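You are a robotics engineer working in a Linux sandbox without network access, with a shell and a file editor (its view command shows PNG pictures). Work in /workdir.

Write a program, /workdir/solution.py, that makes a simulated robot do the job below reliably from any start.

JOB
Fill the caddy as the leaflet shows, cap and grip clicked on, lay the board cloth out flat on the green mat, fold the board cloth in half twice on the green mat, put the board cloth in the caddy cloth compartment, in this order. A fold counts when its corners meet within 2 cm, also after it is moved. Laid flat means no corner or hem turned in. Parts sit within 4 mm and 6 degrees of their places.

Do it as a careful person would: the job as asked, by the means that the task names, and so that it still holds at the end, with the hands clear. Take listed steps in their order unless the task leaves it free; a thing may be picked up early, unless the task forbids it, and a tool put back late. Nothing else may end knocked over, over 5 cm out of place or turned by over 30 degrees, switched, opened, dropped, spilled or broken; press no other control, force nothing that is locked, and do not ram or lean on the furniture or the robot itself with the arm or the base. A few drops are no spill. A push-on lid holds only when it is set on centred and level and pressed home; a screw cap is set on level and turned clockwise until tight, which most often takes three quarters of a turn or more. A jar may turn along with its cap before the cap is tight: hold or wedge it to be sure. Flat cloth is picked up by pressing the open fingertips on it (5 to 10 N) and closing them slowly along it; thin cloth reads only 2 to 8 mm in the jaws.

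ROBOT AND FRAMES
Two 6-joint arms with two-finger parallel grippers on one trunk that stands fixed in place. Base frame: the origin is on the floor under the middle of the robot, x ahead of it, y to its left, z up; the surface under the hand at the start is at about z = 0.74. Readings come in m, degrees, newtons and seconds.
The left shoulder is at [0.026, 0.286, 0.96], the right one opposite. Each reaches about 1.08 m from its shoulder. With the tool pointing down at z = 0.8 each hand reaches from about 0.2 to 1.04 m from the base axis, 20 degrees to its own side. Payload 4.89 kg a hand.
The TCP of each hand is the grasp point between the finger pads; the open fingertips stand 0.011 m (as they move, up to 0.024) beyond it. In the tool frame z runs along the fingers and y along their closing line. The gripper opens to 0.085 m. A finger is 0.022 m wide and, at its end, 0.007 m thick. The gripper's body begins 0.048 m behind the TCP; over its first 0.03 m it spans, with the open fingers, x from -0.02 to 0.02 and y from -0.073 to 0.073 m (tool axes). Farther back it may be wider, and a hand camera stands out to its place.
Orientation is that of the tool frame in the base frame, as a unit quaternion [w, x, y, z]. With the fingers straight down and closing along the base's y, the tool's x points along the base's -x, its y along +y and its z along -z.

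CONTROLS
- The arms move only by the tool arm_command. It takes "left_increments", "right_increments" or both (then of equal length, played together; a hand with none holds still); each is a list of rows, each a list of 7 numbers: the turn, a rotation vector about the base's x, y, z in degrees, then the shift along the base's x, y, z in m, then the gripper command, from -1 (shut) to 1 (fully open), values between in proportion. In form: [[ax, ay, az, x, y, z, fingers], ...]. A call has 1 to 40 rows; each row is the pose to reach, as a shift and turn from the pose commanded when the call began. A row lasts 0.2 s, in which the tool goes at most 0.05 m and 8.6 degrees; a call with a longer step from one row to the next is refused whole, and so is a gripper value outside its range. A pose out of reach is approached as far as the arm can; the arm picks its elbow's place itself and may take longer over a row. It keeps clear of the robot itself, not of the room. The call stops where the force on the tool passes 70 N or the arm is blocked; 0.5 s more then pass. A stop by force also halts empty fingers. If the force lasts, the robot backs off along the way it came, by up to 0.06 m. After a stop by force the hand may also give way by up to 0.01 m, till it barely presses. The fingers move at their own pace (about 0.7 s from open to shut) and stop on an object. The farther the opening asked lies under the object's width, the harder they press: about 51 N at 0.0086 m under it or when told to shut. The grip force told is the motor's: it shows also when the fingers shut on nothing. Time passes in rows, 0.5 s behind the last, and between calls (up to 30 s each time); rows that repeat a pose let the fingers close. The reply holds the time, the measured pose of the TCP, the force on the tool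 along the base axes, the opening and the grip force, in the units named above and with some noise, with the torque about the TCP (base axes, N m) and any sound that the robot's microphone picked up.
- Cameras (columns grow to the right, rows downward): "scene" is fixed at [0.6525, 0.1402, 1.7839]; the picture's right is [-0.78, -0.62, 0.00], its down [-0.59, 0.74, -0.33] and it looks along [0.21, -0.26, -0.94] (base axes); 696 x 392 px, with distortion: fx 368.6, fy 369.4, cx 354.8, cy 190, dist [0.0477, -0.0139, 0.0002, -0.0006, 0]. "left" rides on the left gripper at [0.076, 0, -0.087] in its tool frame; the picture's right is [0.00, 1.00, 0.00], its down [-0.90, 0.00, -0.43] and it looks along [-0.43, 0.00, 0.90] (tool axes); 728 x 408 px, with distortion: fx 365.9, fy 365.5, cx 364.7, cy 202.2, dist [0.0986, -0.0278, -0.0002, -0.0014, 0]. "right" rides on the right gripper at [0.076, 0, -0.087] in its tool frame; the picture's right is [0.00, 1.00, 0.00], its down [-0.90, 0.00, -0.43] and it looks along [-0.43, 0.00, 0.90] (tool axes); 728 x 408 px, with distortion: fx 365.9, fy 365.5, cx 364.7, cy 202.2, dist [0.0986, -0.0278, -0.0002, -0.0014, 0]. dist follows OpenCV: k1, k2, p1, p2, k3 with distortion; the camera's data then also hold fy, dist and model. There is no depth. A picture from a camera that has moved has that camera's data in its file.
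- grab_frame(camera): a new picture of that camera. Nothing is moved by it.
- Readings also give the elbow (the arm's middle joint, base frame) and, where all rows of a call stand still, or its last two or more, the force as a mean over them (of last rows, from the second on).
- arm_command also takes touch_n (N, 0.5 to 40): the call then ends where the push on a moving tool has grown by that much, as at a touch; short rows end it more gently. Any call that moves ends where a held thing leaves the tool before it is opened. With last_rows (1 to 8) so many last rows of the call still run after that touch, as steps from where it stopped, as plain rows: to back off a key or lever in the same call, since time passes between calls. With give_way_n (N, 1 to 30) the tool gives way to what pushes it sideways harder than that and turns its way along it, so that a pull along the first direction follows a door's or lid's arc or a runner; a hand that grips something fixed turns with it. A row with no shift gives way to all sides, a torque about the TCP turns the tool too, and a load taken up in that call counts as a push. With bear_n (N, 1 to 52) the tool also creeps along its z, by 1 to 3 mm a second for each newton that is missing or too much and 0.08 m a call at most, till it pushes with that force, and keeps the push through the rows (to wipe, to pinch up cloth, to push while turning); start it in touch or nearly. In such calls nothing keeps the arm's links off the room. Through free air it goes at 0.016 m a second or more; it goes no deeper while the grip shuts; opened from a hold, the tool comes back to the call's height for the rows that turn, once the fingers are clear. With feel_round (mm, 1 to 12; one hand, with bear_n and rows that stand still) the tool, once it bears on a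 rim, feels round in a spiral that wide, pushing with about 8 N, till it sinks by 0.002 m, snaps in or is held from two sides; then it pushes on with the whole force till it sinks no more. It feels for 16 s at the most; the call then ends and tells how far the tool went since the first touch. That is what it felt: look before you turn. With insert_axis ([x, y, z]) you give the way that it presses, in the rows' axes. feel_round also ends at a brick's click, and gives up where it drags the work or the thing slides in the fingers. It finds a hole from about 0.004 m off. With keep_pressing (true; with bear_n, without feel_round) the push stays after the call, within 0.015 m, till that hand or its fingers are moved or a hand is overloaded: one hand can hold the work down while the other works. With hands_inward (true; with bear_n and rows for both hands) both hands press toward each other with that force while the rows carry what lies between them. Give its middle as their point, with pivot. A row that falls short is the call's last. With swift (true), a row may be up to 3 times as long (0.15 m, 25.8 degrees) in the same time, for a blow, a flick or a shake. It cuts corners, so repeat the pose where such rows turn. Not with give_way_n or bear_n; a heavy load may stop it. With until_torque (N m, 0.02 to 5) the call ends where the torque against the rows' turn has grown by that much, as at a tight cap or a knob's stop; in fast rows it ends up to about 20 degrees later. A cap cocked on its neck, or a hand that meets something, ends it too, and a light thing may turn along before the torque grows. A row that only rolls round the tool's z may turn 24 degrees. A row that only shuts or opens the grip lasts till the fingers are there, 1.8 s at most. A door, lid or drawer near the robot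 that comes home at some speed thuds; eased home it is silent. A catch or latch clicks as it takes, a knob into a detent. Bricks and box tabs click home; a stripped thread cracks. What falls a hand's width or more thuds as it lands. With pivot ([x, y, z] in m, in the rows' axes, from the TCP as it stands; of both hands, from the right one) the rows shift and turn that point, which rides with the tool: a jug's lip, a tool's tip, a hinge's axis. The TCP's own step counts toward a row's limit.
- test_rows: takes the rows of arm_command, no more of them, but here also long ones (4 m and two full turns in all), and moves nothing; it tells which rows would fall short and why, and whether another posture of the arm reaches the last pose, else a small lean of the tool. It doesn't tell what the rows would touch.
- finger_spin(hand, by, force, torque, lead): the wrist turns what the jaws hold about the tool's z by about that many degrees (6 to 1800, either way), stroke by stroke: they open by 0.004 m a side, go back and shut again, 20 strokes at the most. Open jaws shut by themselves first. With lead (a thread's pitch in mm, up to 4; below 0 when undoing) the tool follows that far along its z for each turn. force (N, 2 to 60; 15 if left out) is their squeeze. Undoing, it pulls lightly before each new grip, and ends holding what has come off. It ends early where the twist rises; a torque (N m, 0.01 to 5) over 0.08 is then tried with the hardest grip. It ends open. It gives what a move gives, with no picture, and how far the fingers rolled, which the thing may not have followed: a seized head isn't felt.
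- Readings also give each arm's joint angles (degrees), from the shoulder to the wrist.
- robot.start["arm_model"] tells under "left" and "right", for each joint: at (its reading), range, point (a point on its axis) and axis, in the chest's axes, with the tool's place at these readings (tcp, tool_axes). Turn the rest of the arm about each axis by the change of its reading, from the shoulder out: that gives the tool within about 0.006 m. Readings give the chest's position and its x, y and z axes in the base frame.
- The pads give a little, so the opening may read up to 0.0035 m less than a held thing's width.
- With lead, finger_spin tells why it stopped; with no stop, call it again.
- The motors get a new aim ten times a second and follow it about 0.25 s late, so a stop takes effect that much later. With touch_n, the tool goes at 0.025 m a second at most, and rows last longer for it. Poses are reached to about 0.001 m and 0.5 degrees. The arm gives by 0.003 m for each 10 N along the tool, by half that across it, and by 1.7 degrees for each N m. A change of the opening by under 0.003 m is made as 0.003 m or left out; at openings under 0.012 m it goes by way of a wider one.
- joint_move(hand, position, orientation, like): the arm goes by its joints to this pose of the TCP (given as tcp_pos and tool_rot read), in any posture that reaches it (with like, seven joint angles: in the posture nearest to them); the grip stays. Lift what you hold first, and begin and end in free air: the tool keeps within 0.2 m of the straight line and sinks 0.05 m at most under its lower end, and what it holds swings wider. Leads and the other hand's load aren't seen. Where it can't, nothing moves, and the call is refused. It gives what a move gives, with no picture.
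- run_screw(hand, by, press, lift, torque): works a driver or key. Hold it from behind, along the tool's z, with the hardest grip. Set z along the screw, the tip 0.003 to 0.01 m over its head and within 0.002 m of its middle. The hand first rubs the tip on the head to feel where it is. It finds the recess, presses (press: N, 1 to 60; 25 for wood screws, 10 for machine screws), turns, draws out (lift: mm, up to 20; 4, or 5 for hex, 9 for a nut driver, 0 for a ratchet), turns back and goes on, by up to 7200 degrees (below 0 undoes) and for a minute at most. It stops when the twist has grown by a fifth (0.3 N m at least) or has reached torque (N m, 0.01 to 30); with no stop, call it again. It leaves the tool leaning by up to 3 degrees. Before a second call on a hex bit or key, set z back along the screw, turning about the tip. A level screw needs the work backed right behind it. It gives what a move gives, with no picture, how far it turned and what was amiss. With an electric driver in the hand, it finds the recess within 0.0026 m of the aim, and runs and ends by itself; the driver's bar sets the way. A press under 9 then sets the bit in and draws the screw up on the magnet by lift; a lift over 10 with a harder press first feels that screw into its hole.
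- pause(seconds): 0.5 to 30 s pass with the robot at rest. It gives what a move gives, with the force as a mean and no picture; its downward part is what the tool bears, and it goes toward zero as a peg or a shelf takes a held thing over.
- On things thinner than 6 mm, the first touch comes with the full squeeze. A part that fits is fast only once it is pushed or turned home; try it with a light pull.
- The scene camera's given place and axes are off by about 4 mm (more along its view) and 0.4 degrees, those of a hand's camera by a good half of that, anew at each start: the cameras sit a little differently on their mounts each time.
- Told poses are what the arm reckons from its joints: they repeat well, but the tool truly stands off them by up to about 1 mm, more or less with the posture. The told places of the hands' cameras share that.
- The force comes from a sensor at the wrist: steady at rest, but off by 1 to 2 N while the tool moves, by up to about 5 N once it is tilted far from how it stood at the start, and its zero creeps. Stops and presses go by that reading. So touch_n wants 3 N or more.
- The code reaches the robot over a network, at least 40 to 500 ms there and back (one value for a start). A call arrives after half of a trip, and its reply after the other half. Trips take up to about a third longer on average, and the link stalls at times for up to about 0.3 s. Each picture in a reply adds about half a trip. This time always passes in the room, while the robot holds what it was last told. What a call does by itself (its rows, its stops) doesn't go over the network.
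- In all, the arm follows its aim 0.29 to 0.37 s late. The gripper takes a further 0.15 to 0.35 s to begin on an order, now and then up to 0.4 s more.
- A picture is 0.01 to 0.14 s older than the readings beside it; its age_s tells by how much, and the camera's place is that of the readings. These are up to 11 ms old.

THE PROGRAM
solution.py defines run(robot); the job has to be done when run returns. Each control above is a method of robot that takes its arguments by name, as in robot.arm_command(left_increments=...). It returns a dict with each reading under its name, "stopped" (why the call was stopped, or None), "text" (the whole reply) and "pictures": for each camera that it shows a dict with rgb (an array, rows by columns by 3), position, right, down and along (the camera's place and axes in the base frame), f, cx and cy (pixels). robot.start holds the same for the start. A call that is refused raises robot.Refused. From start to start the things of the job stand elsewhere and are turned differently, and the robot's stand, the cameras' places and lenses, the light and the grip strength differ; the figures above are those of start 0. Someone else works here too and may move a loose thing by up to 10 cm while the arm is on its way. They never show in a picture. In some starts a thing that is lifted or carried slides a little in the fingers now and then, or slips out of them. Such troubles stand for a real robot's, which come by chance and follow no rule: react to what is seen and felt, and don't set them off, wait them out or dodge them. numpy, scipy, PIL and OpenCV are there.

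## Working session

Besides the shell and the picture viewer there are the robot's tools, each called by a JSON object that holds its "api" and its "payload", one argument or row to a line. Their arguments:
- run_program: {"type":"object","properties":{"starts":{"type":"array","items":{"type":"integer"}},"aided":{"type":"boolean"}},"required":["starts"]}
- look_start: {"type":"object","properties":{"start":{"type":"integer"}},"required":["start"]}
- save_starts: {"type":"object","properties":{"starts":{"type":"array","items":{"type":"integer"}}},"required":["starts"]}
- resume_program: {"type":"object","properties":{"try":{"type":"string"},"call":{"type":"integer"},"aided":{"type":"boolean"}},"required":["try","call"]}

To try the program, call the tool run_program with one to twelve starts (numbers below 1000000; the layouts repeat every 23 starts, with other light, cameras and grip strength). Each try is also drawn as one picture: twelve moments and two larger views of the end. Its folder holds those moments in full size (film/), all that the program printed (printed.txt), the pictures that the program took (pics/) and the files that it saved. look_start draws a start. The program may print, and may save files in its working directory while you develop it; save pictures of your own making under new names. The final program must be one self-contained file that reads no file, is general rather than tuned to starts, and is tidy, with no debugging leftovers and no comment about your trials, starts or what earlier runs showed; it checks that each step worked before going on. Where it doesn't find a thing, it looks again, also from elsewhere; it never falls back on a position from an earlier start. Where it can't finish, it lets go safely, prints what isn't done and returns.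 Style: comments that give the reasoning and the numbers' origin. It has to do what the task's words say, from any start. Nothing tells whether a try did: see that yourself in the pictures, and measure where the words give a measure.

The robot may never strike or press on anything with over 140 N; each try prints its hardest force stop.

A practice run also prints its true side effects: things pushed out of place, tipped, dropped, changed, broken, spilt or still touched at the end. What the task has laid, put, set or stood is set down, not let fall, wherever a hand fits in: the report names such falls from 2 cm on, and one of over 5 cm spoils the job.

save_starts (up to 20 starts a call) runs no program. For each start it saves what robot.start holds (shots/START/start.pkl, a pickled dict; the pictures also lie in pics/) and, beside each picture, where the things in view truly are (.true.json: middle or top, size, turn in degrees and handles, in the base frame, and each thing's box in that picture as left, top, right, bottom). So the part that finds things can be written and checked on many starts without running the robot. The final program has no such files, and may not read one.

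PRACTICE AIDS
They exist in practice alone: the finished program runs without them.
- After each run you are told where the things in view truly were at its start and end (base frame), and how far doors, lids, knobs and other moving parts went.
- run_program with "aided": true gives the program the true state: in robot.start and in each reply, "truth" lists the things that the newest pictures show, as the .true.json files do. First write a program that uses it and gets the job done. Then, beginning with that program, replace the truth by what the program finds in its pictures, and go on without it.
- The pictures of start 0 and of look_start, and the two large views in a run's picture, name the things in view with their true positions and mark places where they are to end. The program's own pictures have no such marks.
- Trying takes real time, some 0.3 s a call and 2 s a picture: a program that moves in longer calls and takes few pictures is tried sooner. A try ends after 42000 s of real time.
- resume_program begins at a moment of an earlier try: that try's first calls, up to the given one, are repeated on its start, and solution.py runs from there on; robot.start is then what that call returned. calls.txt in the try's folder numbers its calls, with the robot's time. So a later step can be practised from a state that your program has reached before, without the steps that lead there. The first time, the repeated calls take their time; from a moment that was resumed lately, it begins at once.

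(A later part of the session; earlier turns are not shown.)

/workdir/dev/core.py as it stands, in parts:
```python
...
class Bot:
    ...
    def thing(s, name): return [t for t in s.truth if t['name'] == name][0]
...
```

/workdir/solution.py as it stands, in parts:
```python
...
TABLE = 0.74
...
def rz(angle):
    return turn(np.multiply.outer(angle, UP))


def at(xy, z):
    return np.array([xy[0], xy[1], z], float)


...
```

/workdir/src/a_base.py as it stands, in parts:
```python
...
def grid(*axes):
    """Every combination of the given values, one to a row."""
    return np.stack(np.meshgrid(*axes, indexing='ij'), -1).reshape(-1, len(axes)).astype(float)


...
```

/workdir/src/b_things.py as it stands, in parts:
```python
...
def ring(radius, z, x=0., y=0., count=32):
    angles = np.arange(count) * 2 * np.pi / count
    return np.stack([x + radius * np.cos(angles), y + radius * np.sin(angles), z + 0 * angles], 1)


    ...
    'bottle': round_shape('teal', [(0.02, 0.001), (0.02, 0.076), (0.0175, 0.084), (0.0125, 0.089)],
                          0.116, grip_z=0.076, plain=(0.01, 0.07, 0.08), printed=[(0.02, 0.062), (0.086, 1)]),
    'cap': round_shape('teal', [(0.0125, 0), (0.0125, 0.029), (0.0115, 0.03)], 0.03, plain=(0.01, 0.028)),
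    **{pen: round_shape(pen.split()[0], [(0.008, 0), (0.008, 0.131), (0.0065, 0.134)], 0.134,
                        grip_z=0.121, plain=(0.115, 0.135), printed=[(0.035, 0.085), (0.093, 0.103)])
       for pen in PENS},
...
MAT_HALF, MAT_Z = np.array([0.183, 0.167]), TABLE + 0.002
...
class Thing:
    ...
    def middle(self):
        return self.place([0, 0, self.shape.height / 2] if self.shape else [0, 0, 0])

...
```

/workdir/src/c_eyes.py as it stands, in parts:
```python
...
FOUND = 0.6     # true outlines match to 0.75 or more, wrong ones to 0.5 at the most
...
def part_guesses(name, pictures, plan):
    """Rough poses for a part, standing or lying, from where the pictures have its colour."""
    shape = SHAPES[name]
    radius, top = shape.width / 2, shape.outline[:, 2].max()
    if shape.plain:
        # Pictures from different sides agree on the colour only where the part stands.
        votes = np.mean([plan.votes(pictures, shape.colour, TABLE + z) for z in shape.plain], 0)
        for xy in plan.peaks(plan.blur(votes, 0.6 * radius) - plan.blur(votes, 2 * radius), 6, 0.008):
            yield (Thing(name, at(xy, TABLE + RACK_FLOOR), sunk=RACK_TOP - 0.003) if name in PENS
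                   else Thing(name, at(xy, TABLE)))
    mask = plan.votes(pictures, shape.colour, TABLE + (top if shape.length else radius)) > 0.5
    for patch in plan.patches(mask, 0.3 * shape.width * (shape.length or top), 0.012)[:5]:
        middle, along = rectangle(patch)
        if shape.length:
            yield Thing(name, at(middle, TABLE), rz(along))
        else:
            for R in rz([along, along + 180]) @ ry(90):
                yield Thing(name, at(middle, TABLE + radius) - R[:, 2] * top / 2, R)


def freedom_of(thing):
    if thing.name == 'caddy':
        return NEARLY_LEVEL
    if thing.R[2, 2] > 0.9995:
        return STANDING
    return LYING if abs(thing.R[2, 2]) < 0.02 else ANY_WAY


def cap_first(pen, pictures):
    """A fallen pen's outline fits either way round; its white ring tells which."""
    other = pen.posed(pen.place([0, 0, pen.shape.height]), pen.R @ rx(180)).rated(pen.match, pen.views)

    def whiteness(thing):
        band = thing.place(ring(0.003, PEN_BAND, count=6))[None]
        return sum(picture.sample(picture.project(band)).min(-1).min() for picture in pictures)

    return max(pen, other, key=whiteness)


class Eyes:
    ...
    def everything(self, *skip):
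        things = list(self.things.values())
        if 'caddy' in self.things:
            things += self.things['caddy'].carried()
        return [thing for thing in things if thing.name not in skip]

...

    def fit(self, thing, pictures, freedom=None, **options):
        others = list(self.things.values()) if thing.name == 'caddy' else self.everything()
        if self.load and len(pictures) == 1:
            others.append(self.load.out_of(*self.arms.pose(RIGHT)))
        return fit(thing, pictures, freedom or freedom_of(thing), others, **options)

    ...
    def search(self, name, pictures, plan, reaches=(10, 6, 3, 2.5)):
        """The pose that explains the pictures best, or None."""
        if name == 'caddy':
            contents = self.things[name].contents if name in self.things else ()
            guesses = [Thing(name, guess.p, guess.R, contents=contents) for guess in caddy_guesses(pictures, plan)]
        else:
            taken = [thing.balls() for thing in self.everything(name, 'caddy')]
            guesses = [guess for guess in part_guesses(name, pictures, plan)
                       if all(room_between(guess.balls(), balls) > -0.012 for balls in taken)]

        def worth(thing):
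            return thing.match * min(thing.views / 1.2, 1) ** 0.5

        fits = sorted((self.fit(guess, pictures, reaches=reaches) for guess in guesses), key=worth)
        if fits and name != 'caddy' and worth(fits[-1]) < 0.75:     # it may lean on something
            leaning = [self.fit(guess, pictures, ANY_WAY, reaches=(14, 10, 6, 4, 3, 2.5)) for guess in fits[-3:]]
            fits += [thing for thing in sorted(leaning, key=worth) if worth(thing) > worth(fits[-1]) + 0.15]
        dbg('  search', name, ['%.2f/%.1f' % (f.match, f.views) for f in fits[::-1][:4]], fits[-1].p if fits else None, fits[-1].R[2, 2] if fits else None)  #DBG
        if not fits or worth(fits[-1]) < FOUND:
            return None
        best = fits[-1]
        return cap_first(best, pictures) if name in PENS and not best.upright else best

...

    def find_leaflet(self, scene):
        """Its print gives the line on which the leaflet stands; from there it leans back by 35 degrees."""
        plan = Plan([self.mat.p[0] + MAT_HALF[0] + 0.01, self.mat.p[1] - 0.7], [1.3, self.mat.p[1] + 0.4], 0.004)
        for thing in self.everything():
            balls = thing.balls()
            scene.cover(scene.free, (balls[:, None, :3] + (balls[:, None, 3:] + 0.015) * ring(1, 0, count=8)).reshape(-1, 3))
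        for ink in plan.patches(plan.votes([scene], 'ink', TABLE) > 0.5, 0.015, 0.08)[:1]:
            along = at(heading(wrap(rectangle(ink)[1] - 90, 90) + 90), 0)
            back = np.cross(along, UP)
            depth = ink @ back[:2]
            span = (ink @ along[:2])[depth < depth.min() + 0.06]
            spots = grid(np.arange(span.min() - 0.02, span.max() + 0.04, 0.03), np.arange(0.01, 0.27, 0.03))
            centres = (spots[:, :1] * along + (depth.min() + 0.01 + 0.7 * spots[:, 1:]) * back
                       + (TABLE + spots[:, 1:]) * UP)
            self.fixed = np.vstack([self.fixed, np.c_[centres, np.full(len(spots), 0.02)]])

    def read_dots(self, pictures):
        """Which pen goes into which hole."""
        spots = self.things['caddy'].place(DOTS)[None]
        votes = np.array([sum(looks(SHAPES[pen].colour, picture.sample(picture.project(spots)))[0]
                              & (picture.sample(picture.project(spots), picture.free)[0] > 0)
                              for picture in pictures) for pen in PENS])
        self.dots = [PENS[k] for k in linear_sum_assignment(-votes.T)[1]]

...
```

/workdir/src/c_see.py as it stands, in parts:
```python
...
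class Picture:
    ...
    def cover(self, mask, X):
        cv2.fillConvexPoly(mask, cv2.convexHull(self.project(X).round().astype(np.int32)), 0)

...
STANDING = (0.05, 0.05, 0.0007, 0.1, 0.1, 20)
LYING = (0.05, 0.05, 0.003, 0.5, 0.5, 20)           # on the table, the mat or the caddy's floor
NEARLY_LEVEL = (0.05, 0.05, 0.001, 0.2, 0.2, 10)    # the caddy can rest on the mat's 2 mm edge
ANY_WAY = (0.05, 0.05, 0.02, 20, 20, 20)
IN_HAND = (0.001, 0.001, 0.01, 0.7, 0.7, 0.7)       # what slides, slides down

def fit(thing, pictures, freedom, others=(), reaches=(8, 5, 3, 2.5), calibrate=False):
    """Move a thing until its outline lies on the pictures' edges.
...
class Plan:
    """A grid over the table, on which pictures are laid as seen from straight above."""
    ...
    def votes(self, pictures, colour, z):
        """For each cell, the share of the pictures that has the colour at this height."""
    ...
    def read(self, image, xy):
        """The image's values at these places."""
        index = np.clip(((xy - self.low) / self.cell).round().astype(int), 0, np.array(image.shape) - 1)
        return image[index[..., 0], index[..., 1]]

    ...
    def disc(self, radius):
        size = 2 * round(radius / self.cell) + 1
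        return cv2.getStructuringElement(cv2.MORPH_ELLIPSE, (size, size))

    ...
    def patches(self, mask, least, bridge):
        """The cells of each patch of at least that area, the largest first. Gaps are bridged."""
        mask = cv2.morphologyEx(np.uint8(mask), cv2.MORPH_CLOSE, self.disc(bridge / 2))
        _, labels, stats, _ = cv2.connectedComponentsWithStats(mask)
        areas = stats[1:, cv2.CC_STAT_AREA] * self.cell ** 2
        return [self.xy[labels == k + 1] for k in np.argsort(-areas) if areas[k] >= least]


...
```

View /workdir/dev/a.png

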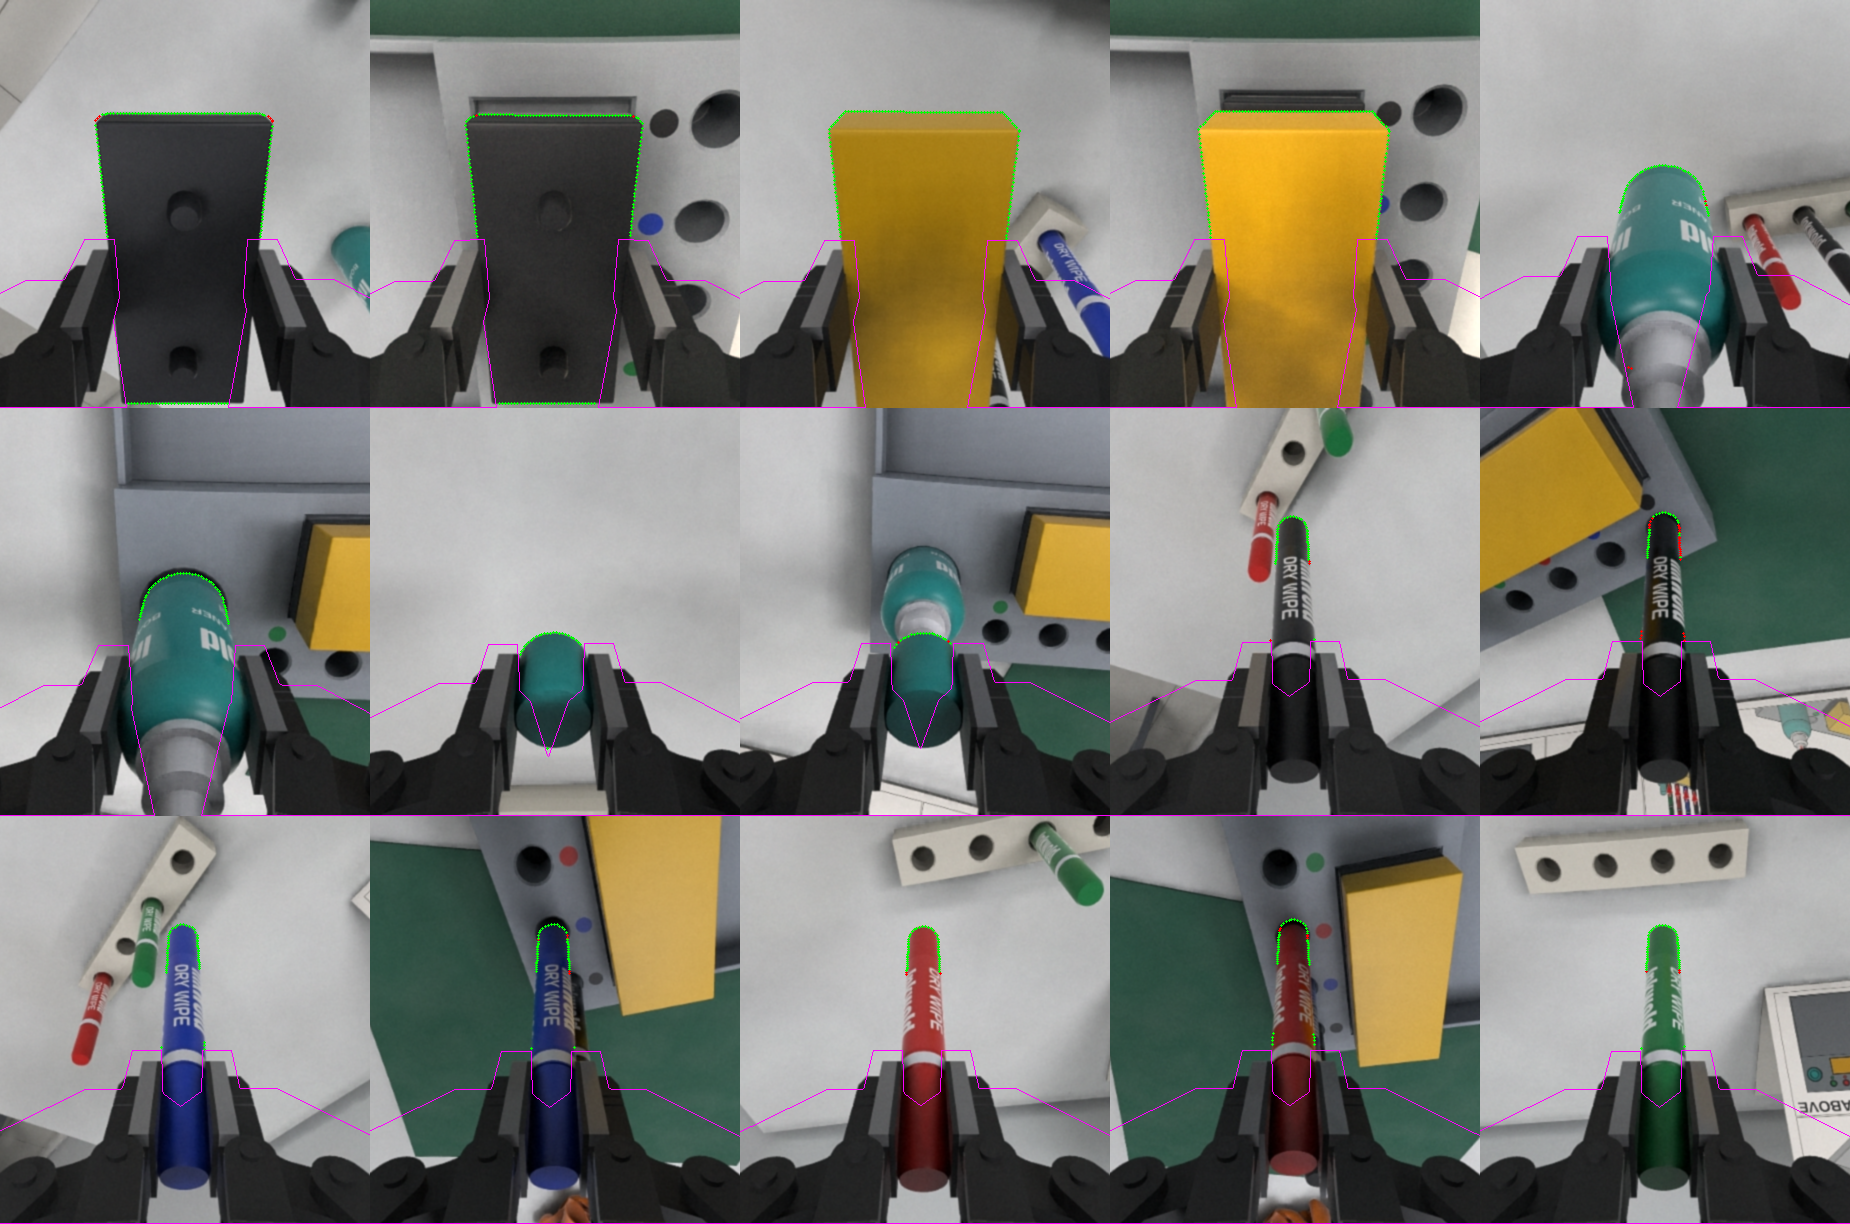

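```bash
cd /workdir && grep -h -B6 -A12 'left the' runs/041_start0/log.txt | cut -c1-250 | head -50; grep -h '!' runs/041_start7/log.txt | cut -c1-250; grep -rh 'left the tool' runs/*/printed.txt | cut -c1-200 | sort | uniq -c | head
```

```text
  placed grip [-0.0327  0.0843  0.058 ] foot [0.788, 0.811] tilt 1 yaw 0.0000
  pic v020_right 125.7000
take bottle [ 0.655 -0.416  0.74 ] lean 0 roll 13 [0.    0.    0.173] 0.0390 True
  pic v021_right 130.0000
  at [0.0001 0.     0.0006] [ 0.5 -0.3 -0.1]
  held 0.0380 22.9000 [-0.17 -0.83  0.18] [ 0.0004  0.     -0.0003]
   ! 139.2000 stopped in row 5 (right hand): the held thing left the tool; the commanded pose is now the measured one
  pic v022_right 139.2000
  inhand bottle tool err [ 0.0004 -0.0009  0.1104] tilt 0 gap 0.0328
put bottle [ 0.7881 -0.271   0.824 ] roll 13 [0.    0.    0.165]
  pic v023_right 142.1000
  pic v024_right 145.4000
  inhand bottle tool err [-0.0912  0.0566  0.0418] tilt 1 gap 0.0328
  touch bottle [ 0.     -0.0005 -0.0039] [ 0.1 -0.5 -0.4]
  pic v025_right 152.9000
MOVED bottle [ 0.7881 -0.271   0.748 ] [ 0.654 -0.417  0.74 ] 0
  placed bottle [-0.0327  0.0843  0.058 ] foot [0.788, 0.811] tilt 1 yaw 
  pic v026_right 152.9000
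take cap [ 0.698 -0.48   0.74 ] lean 0 roll 2 [0.     0.     0.1555] 0.0150 True
   ! 14.2000 right hand out of reach, approached as far as the arm can: row 5 (row 5: joint 3 at its end (1 is at the shoulder); short by 0.039 m and 0.0 degrees)
   ! 91.3000 the right tool went since the first touch: [-0.0001, -0.0022, -0.0001]
   ! 141.7000 the right tool went since the first touch: [-0.0009, -0.0004, -0.0013]
   ! 190.2000 the right tool went since the first touch: [0.0003, -0.0002, 0.0001]
   ! 238.2000 the right tool went since the first touch: [0.0001, 0.0001, -0.0006]
   ! 358.7000 stopped in row 14 (right hand): the force on the tool passed its limit at 88 N (the readings are from after the stop); the commanded pose is now the measured one
      1    ! 245.2 stopped in row 4 (left hand): the held thing left the tool; the commanded pose is now the measured one
      1    ! 248.0 stopped in row 2 (left hand): the held thing left the tool; the commanded pose is now the measured one
      1    ! 334.0 stopped in row 4 (right hand): the held thing left the tool; the commanded pose is now the measured one
      1    ! 339.7 stopped in row 4 (left hand): the held thing left the tool; the commanded pose is now the measured one
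```

```bash
cd /workdir && python3 - <<'EOF'
f='src/b_things.py'; s=open(f).read()
s=s.replace("[(0.008, 0), (0.008, 0.131), (0.0065, 0.134)], 0.134,\n                        grip_z=0.121, plain=(0.115, 0.135), printed=[(0.035, 0.085), (0.093, 0.103)])",
 "[(0.0078, 0), (0.0078, 0.131), (0.0065, 0.134)], 0.134,\n                        grip_z=0.121, plain=(0.115, 0.135), printed=[(0.029, 0.104)])")
s=s.replace("printed=[(0.02, 0.062), (0.086, 1)]","printed=[(0.008, 0.062), (0.086, 1)]")
open(f,'w').write(s)
f='src/c_see.py'; s=open(f).read()
s=s.replace("IN_HAND = (0.001, 0.001, 0.01, 0.7, 0.7, 0.7)       # what slides, slides down","IN_HAND = (0.0003, 0.0003, 0.01, 0.2, 0.2, 0.2)     # what slides, slides down")
open(f,'w').write(s)
f='src/c_eyes.py'; s=open(f).read()
s=s.replace("""            yield Thing(name, at(middle, TABLE), rz(along))
""","""            # The black pad's foot cannot be told from its shadow.
            yield Thing(name, at(middle, TABLE), rz(along), sunk=0.009 if name == 'pad' else -1)
""")
old=s[s.index("def freedom_of"):s.index("def cap_first")]
s=s.replace(old,"")
s=s.replace("""    def fit(self, thing, pictures, freedom=None, **options):
""","""    def fit(self, thing, pictures, freedom=STANDING, **options):
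""")
s=s.replace("return fit(thing, pictures, freedom or freedom_of(thing), others, **options)","return fit(thing, pictures, NEARLY_LEVEL if thing.name == 'caddy' else freedom, others, **options)")
s=s.replace("""        fits = sorted((self.fit(guess, pictures, reaches=reaches) for guess in guesses), key=worth)
        if fits and name != 'caddy' and worth(fits[-1]) < 0.75: ""","""        fits = sorted((self.fit(guess, pictures, STANDING if guess.upright else LYING, reaches=reaches)
                       for guess in guesses), key=worth)
        if fits and name != 'caddy' and worth(fits[-1]) < FOUND + 0.05: """)
open(f,'w').write(s)
EOF
time python3 dev/v8.py
```

```text
1 2.2s mat [-6.  1.] -0.1 0.77 ['bl', 'bl', 're', 'gr']
     cad 0.7/1.00/0.0 gri 0.3/1.00/0.5 blu 0.4/1.00 red 0.1/0.98 gre 0.4/0.86 pad 0.9/0.96/-0.3 bot 0.3/0.87 bla 0.1/0.98 cap 0.2/0.91
2 2.2s mat [-7.  4.] 0.4 0.78 ['bl', 'bl', 're', 'gr']
     cad 0.3/1.00/-0.2 gri 0.3/0.97/0.5 blu 1.4/0.87 red 1.6/0.81 gre 1.6/0.81 pad 1.1/0.99/0.1 bot 1.1/0.94 bla 1.2/0.83 cap 2.3/1.00
3 2.2s mat [9. 5.] 0.2 0.72 ['bl', 'bl', 're', 'gr']
     cad 0.4/1.00/0.1 gri 0.5/0.96/-0.2 blu 0.6/1.00 red 0.1/0.97 gre 0.6/0.89 pad 0.4/0.99/-0.6 bot 0.8/0.84 bla 0.3/0.89 cap 1.0/0.93
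5 2.3s mat [-11.   7.] 0.1 0.64 ['bl', 'bl', 're', 'gr']
     cad 0.2/0.99/0.3 gri 0.4/0.92/0.2 blu 0.4/0.97 red 0.6/0.95 gre 0.3/0.97 pad 0.5/0.95/0.3 bot 0.7/0.93 bla 0.4/0.92 cap 0.1/1.00
6 2.0s mat [ 2. -3.] 0.1 0.7 ['bl', 'bl', 're', 'gr']
     cad 1.0/0.99/-0.1 gri 1.9/0.95/-0.2 blu 0.7/0.97 red 1.2/0.95 gre 0.8/0.89 pad 2.6/0.98/-0.0 bot 2.4/0.96 bla 0.9/0.92 cap 1.4/1.00
8 2.1s mat [7. 3.] 0.1 0.38 ['bl', 'bl', 're', 'gr']
     cad 1.1/1.00/0.2 gri 1.3/0.99/0.2 blu 0.1/1.00 red 0.5/0.98 gre 0.3/0.92 pad 0.9/1.00/0.2 bot 1.1/0.99 bla 0.5/0.93 cap 0.9/1.00
9 2.2s mat [-1.  8.] 0.0 0.98 ['bl', 'bl', 're', 'gr']
     cad 0.8/1.00/0.5 gri 0.7/0.95/-0.2 blu 0.6/0.98 red 0.5/1.00 gre 0.5/0.90 pad 1.4/0.99/-0.4 bot 0.4/0.88 bla 0.5/0.86 cap 0.3/0.96
11 2.6s mat [-1.  6.] -0.1 0.52 ['bl', 'bl', 're', 'gr']
     cad 0.8/1.00/0.3 gri 2.6/0.98/-0.2 blu 1.8/0.78 red 2.5/0.74 gre 3.6/0.97 pad 1.0/0.90/0.3 bot 0.7/0.85 bla 0.9/0.92 cap 0.6/0.99
13 2.4s mat [ 5. -1.] -0.5 0.65 ['bl', 'bl', 're', 'gr']
     cad 0.4/1.00/0.0 gri 0.5/0.94/-0.3 blu 0.8/0.95 red 0.7/0.92 gre 1.0/0.92 pad 0.9/0.98/-0.3 bot 0.6/0.95 bla 0.7/0.83 cap 1.1/1.00
16 2.1s mat [ 4. -7.] 0.0 0.59 ['bl', 'bl', 're', 'gr']
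     cad 1.5/1.00/-0.3 gri 1.6/0.78/0.1 blu 1.3/0.93 red 1.1/0.98 gre 1.4/0.92 pad 1.8/0.98/0.3 bot 1.3/0.97 bla 1.3/0.90 cap 0.9/0.98
21 2.2s mat [5. 0.] -0.2 0.5 ['bl', 'bl', 're', 'gr']
     cad 0.8/1.00/-0.4 gri 0.5/1.00/-0.1 blu 0.6/0.87 red 0.2/0.98 gre 0.7/0.89 pad 0.3/0.99/0.4 bot 0.3/0.96 bla 0.2/0.90 cap 0.7/0.99
real	0m29.827s
user	0m29.533s
sys	0m0.262s
```

View /workdir/dev/a.png

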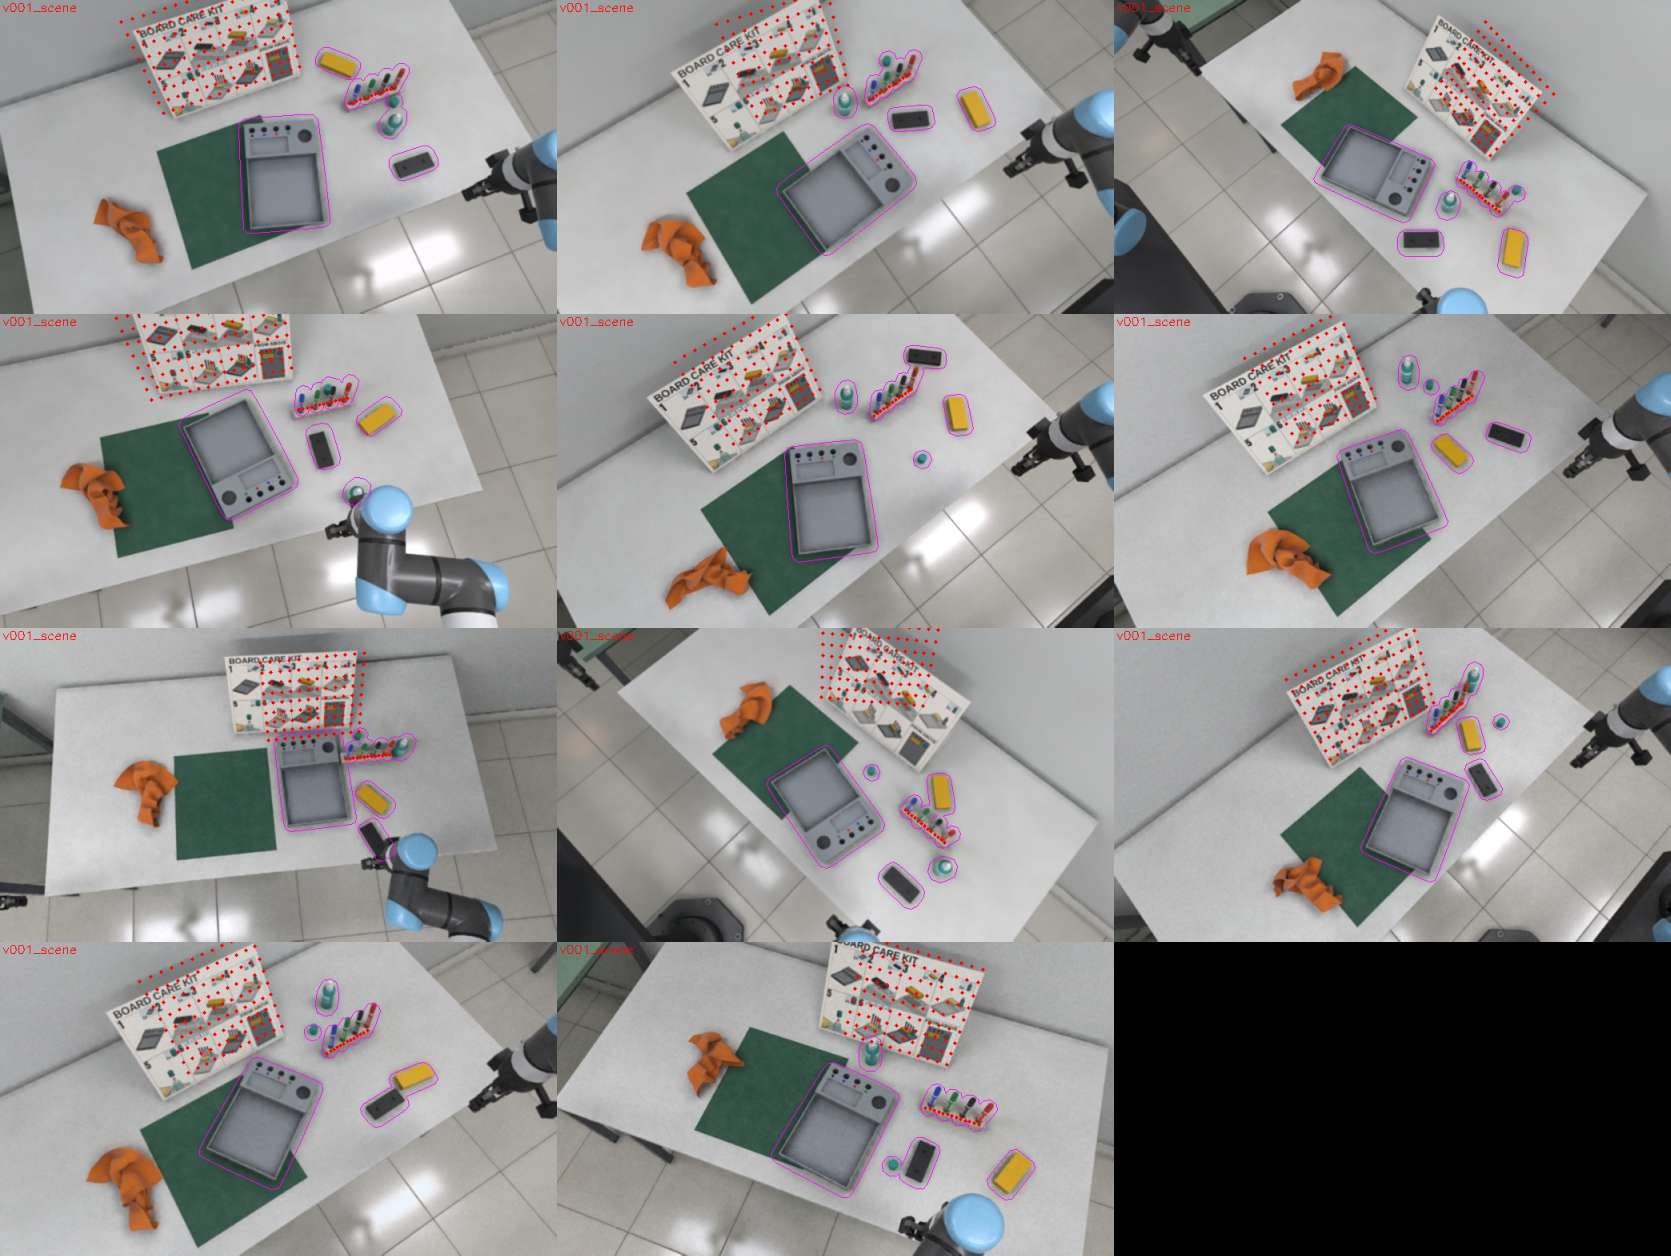

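```bash
cd /workdir && python3 - <<'EOF'
f='src/c_eyes.py'; s=open(f).read()
old=s[s.index("    def find_leaflet"):s.index("    def read_dots")]
new='''    def find_leaflet(self, scene):
        """Its print gives the line on which the leaflet stands; from there it leans back by 35 degrees."""
        plan = Plan(self.mat.p[:2] + [MAT_HALF[0] + 0.01, -0.7], [1.3, self.mat.p[1] + 0.4], 0.004)
        for thing in self.everything():
            balls = thing.balls()[:, None]
            scene.cover(scene.free, np.vstack(balls[..., :3] + (balls[..., 3:] + 0.015) * ring(1, 0, count=8)))
        ink = plan.votes([scene], 'ink', TABLE)
        for patch in plan.patches(cv2.dilate(ink, plan.disc(0.035)), 0.03, 0.01)[:1]:
            xy = patch[plan.read(ink, patch) > 0]
            # Of the lines that touch the print from in front, the foot is the nearest to its middle.
            R = min(rz(np.arange(-20, 21)), key=lambda R: np.mean(xy @ R[:2, 0]) - np.min(xy @ R[:2, 0]))
            depth, along = (xy @ R[:2, :2]).T
            span = along[depth < depth.min() + 0.1]
            y, z = grid(np.arange(span.min() - 0.02, span.max() + 0.03, 0.03), np.arange(0.01, 0.27, 0.03)).T
            centres = np.c_[depth.min() + 0.01 + 0.7 * z, y, TABLE + z] @ R.T
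            self.fixed = np.vstack([self.fixed, np.c_[centres, np.full(len(z), 0.02)]])

'''
s=s.replace(old,new); open(f,'w').write(s)
EOF
python3 dev/v8.py >/dev/null; python3 -c "
import cv2; i=cv2.imread('dev/a.png'); cv2.imwrite('dev/a.png',cv2.resize(i,None,fx=0.8,fy=0.8,interpolation=cv2.INTER_AREA))"
```

```text
(no output)
```

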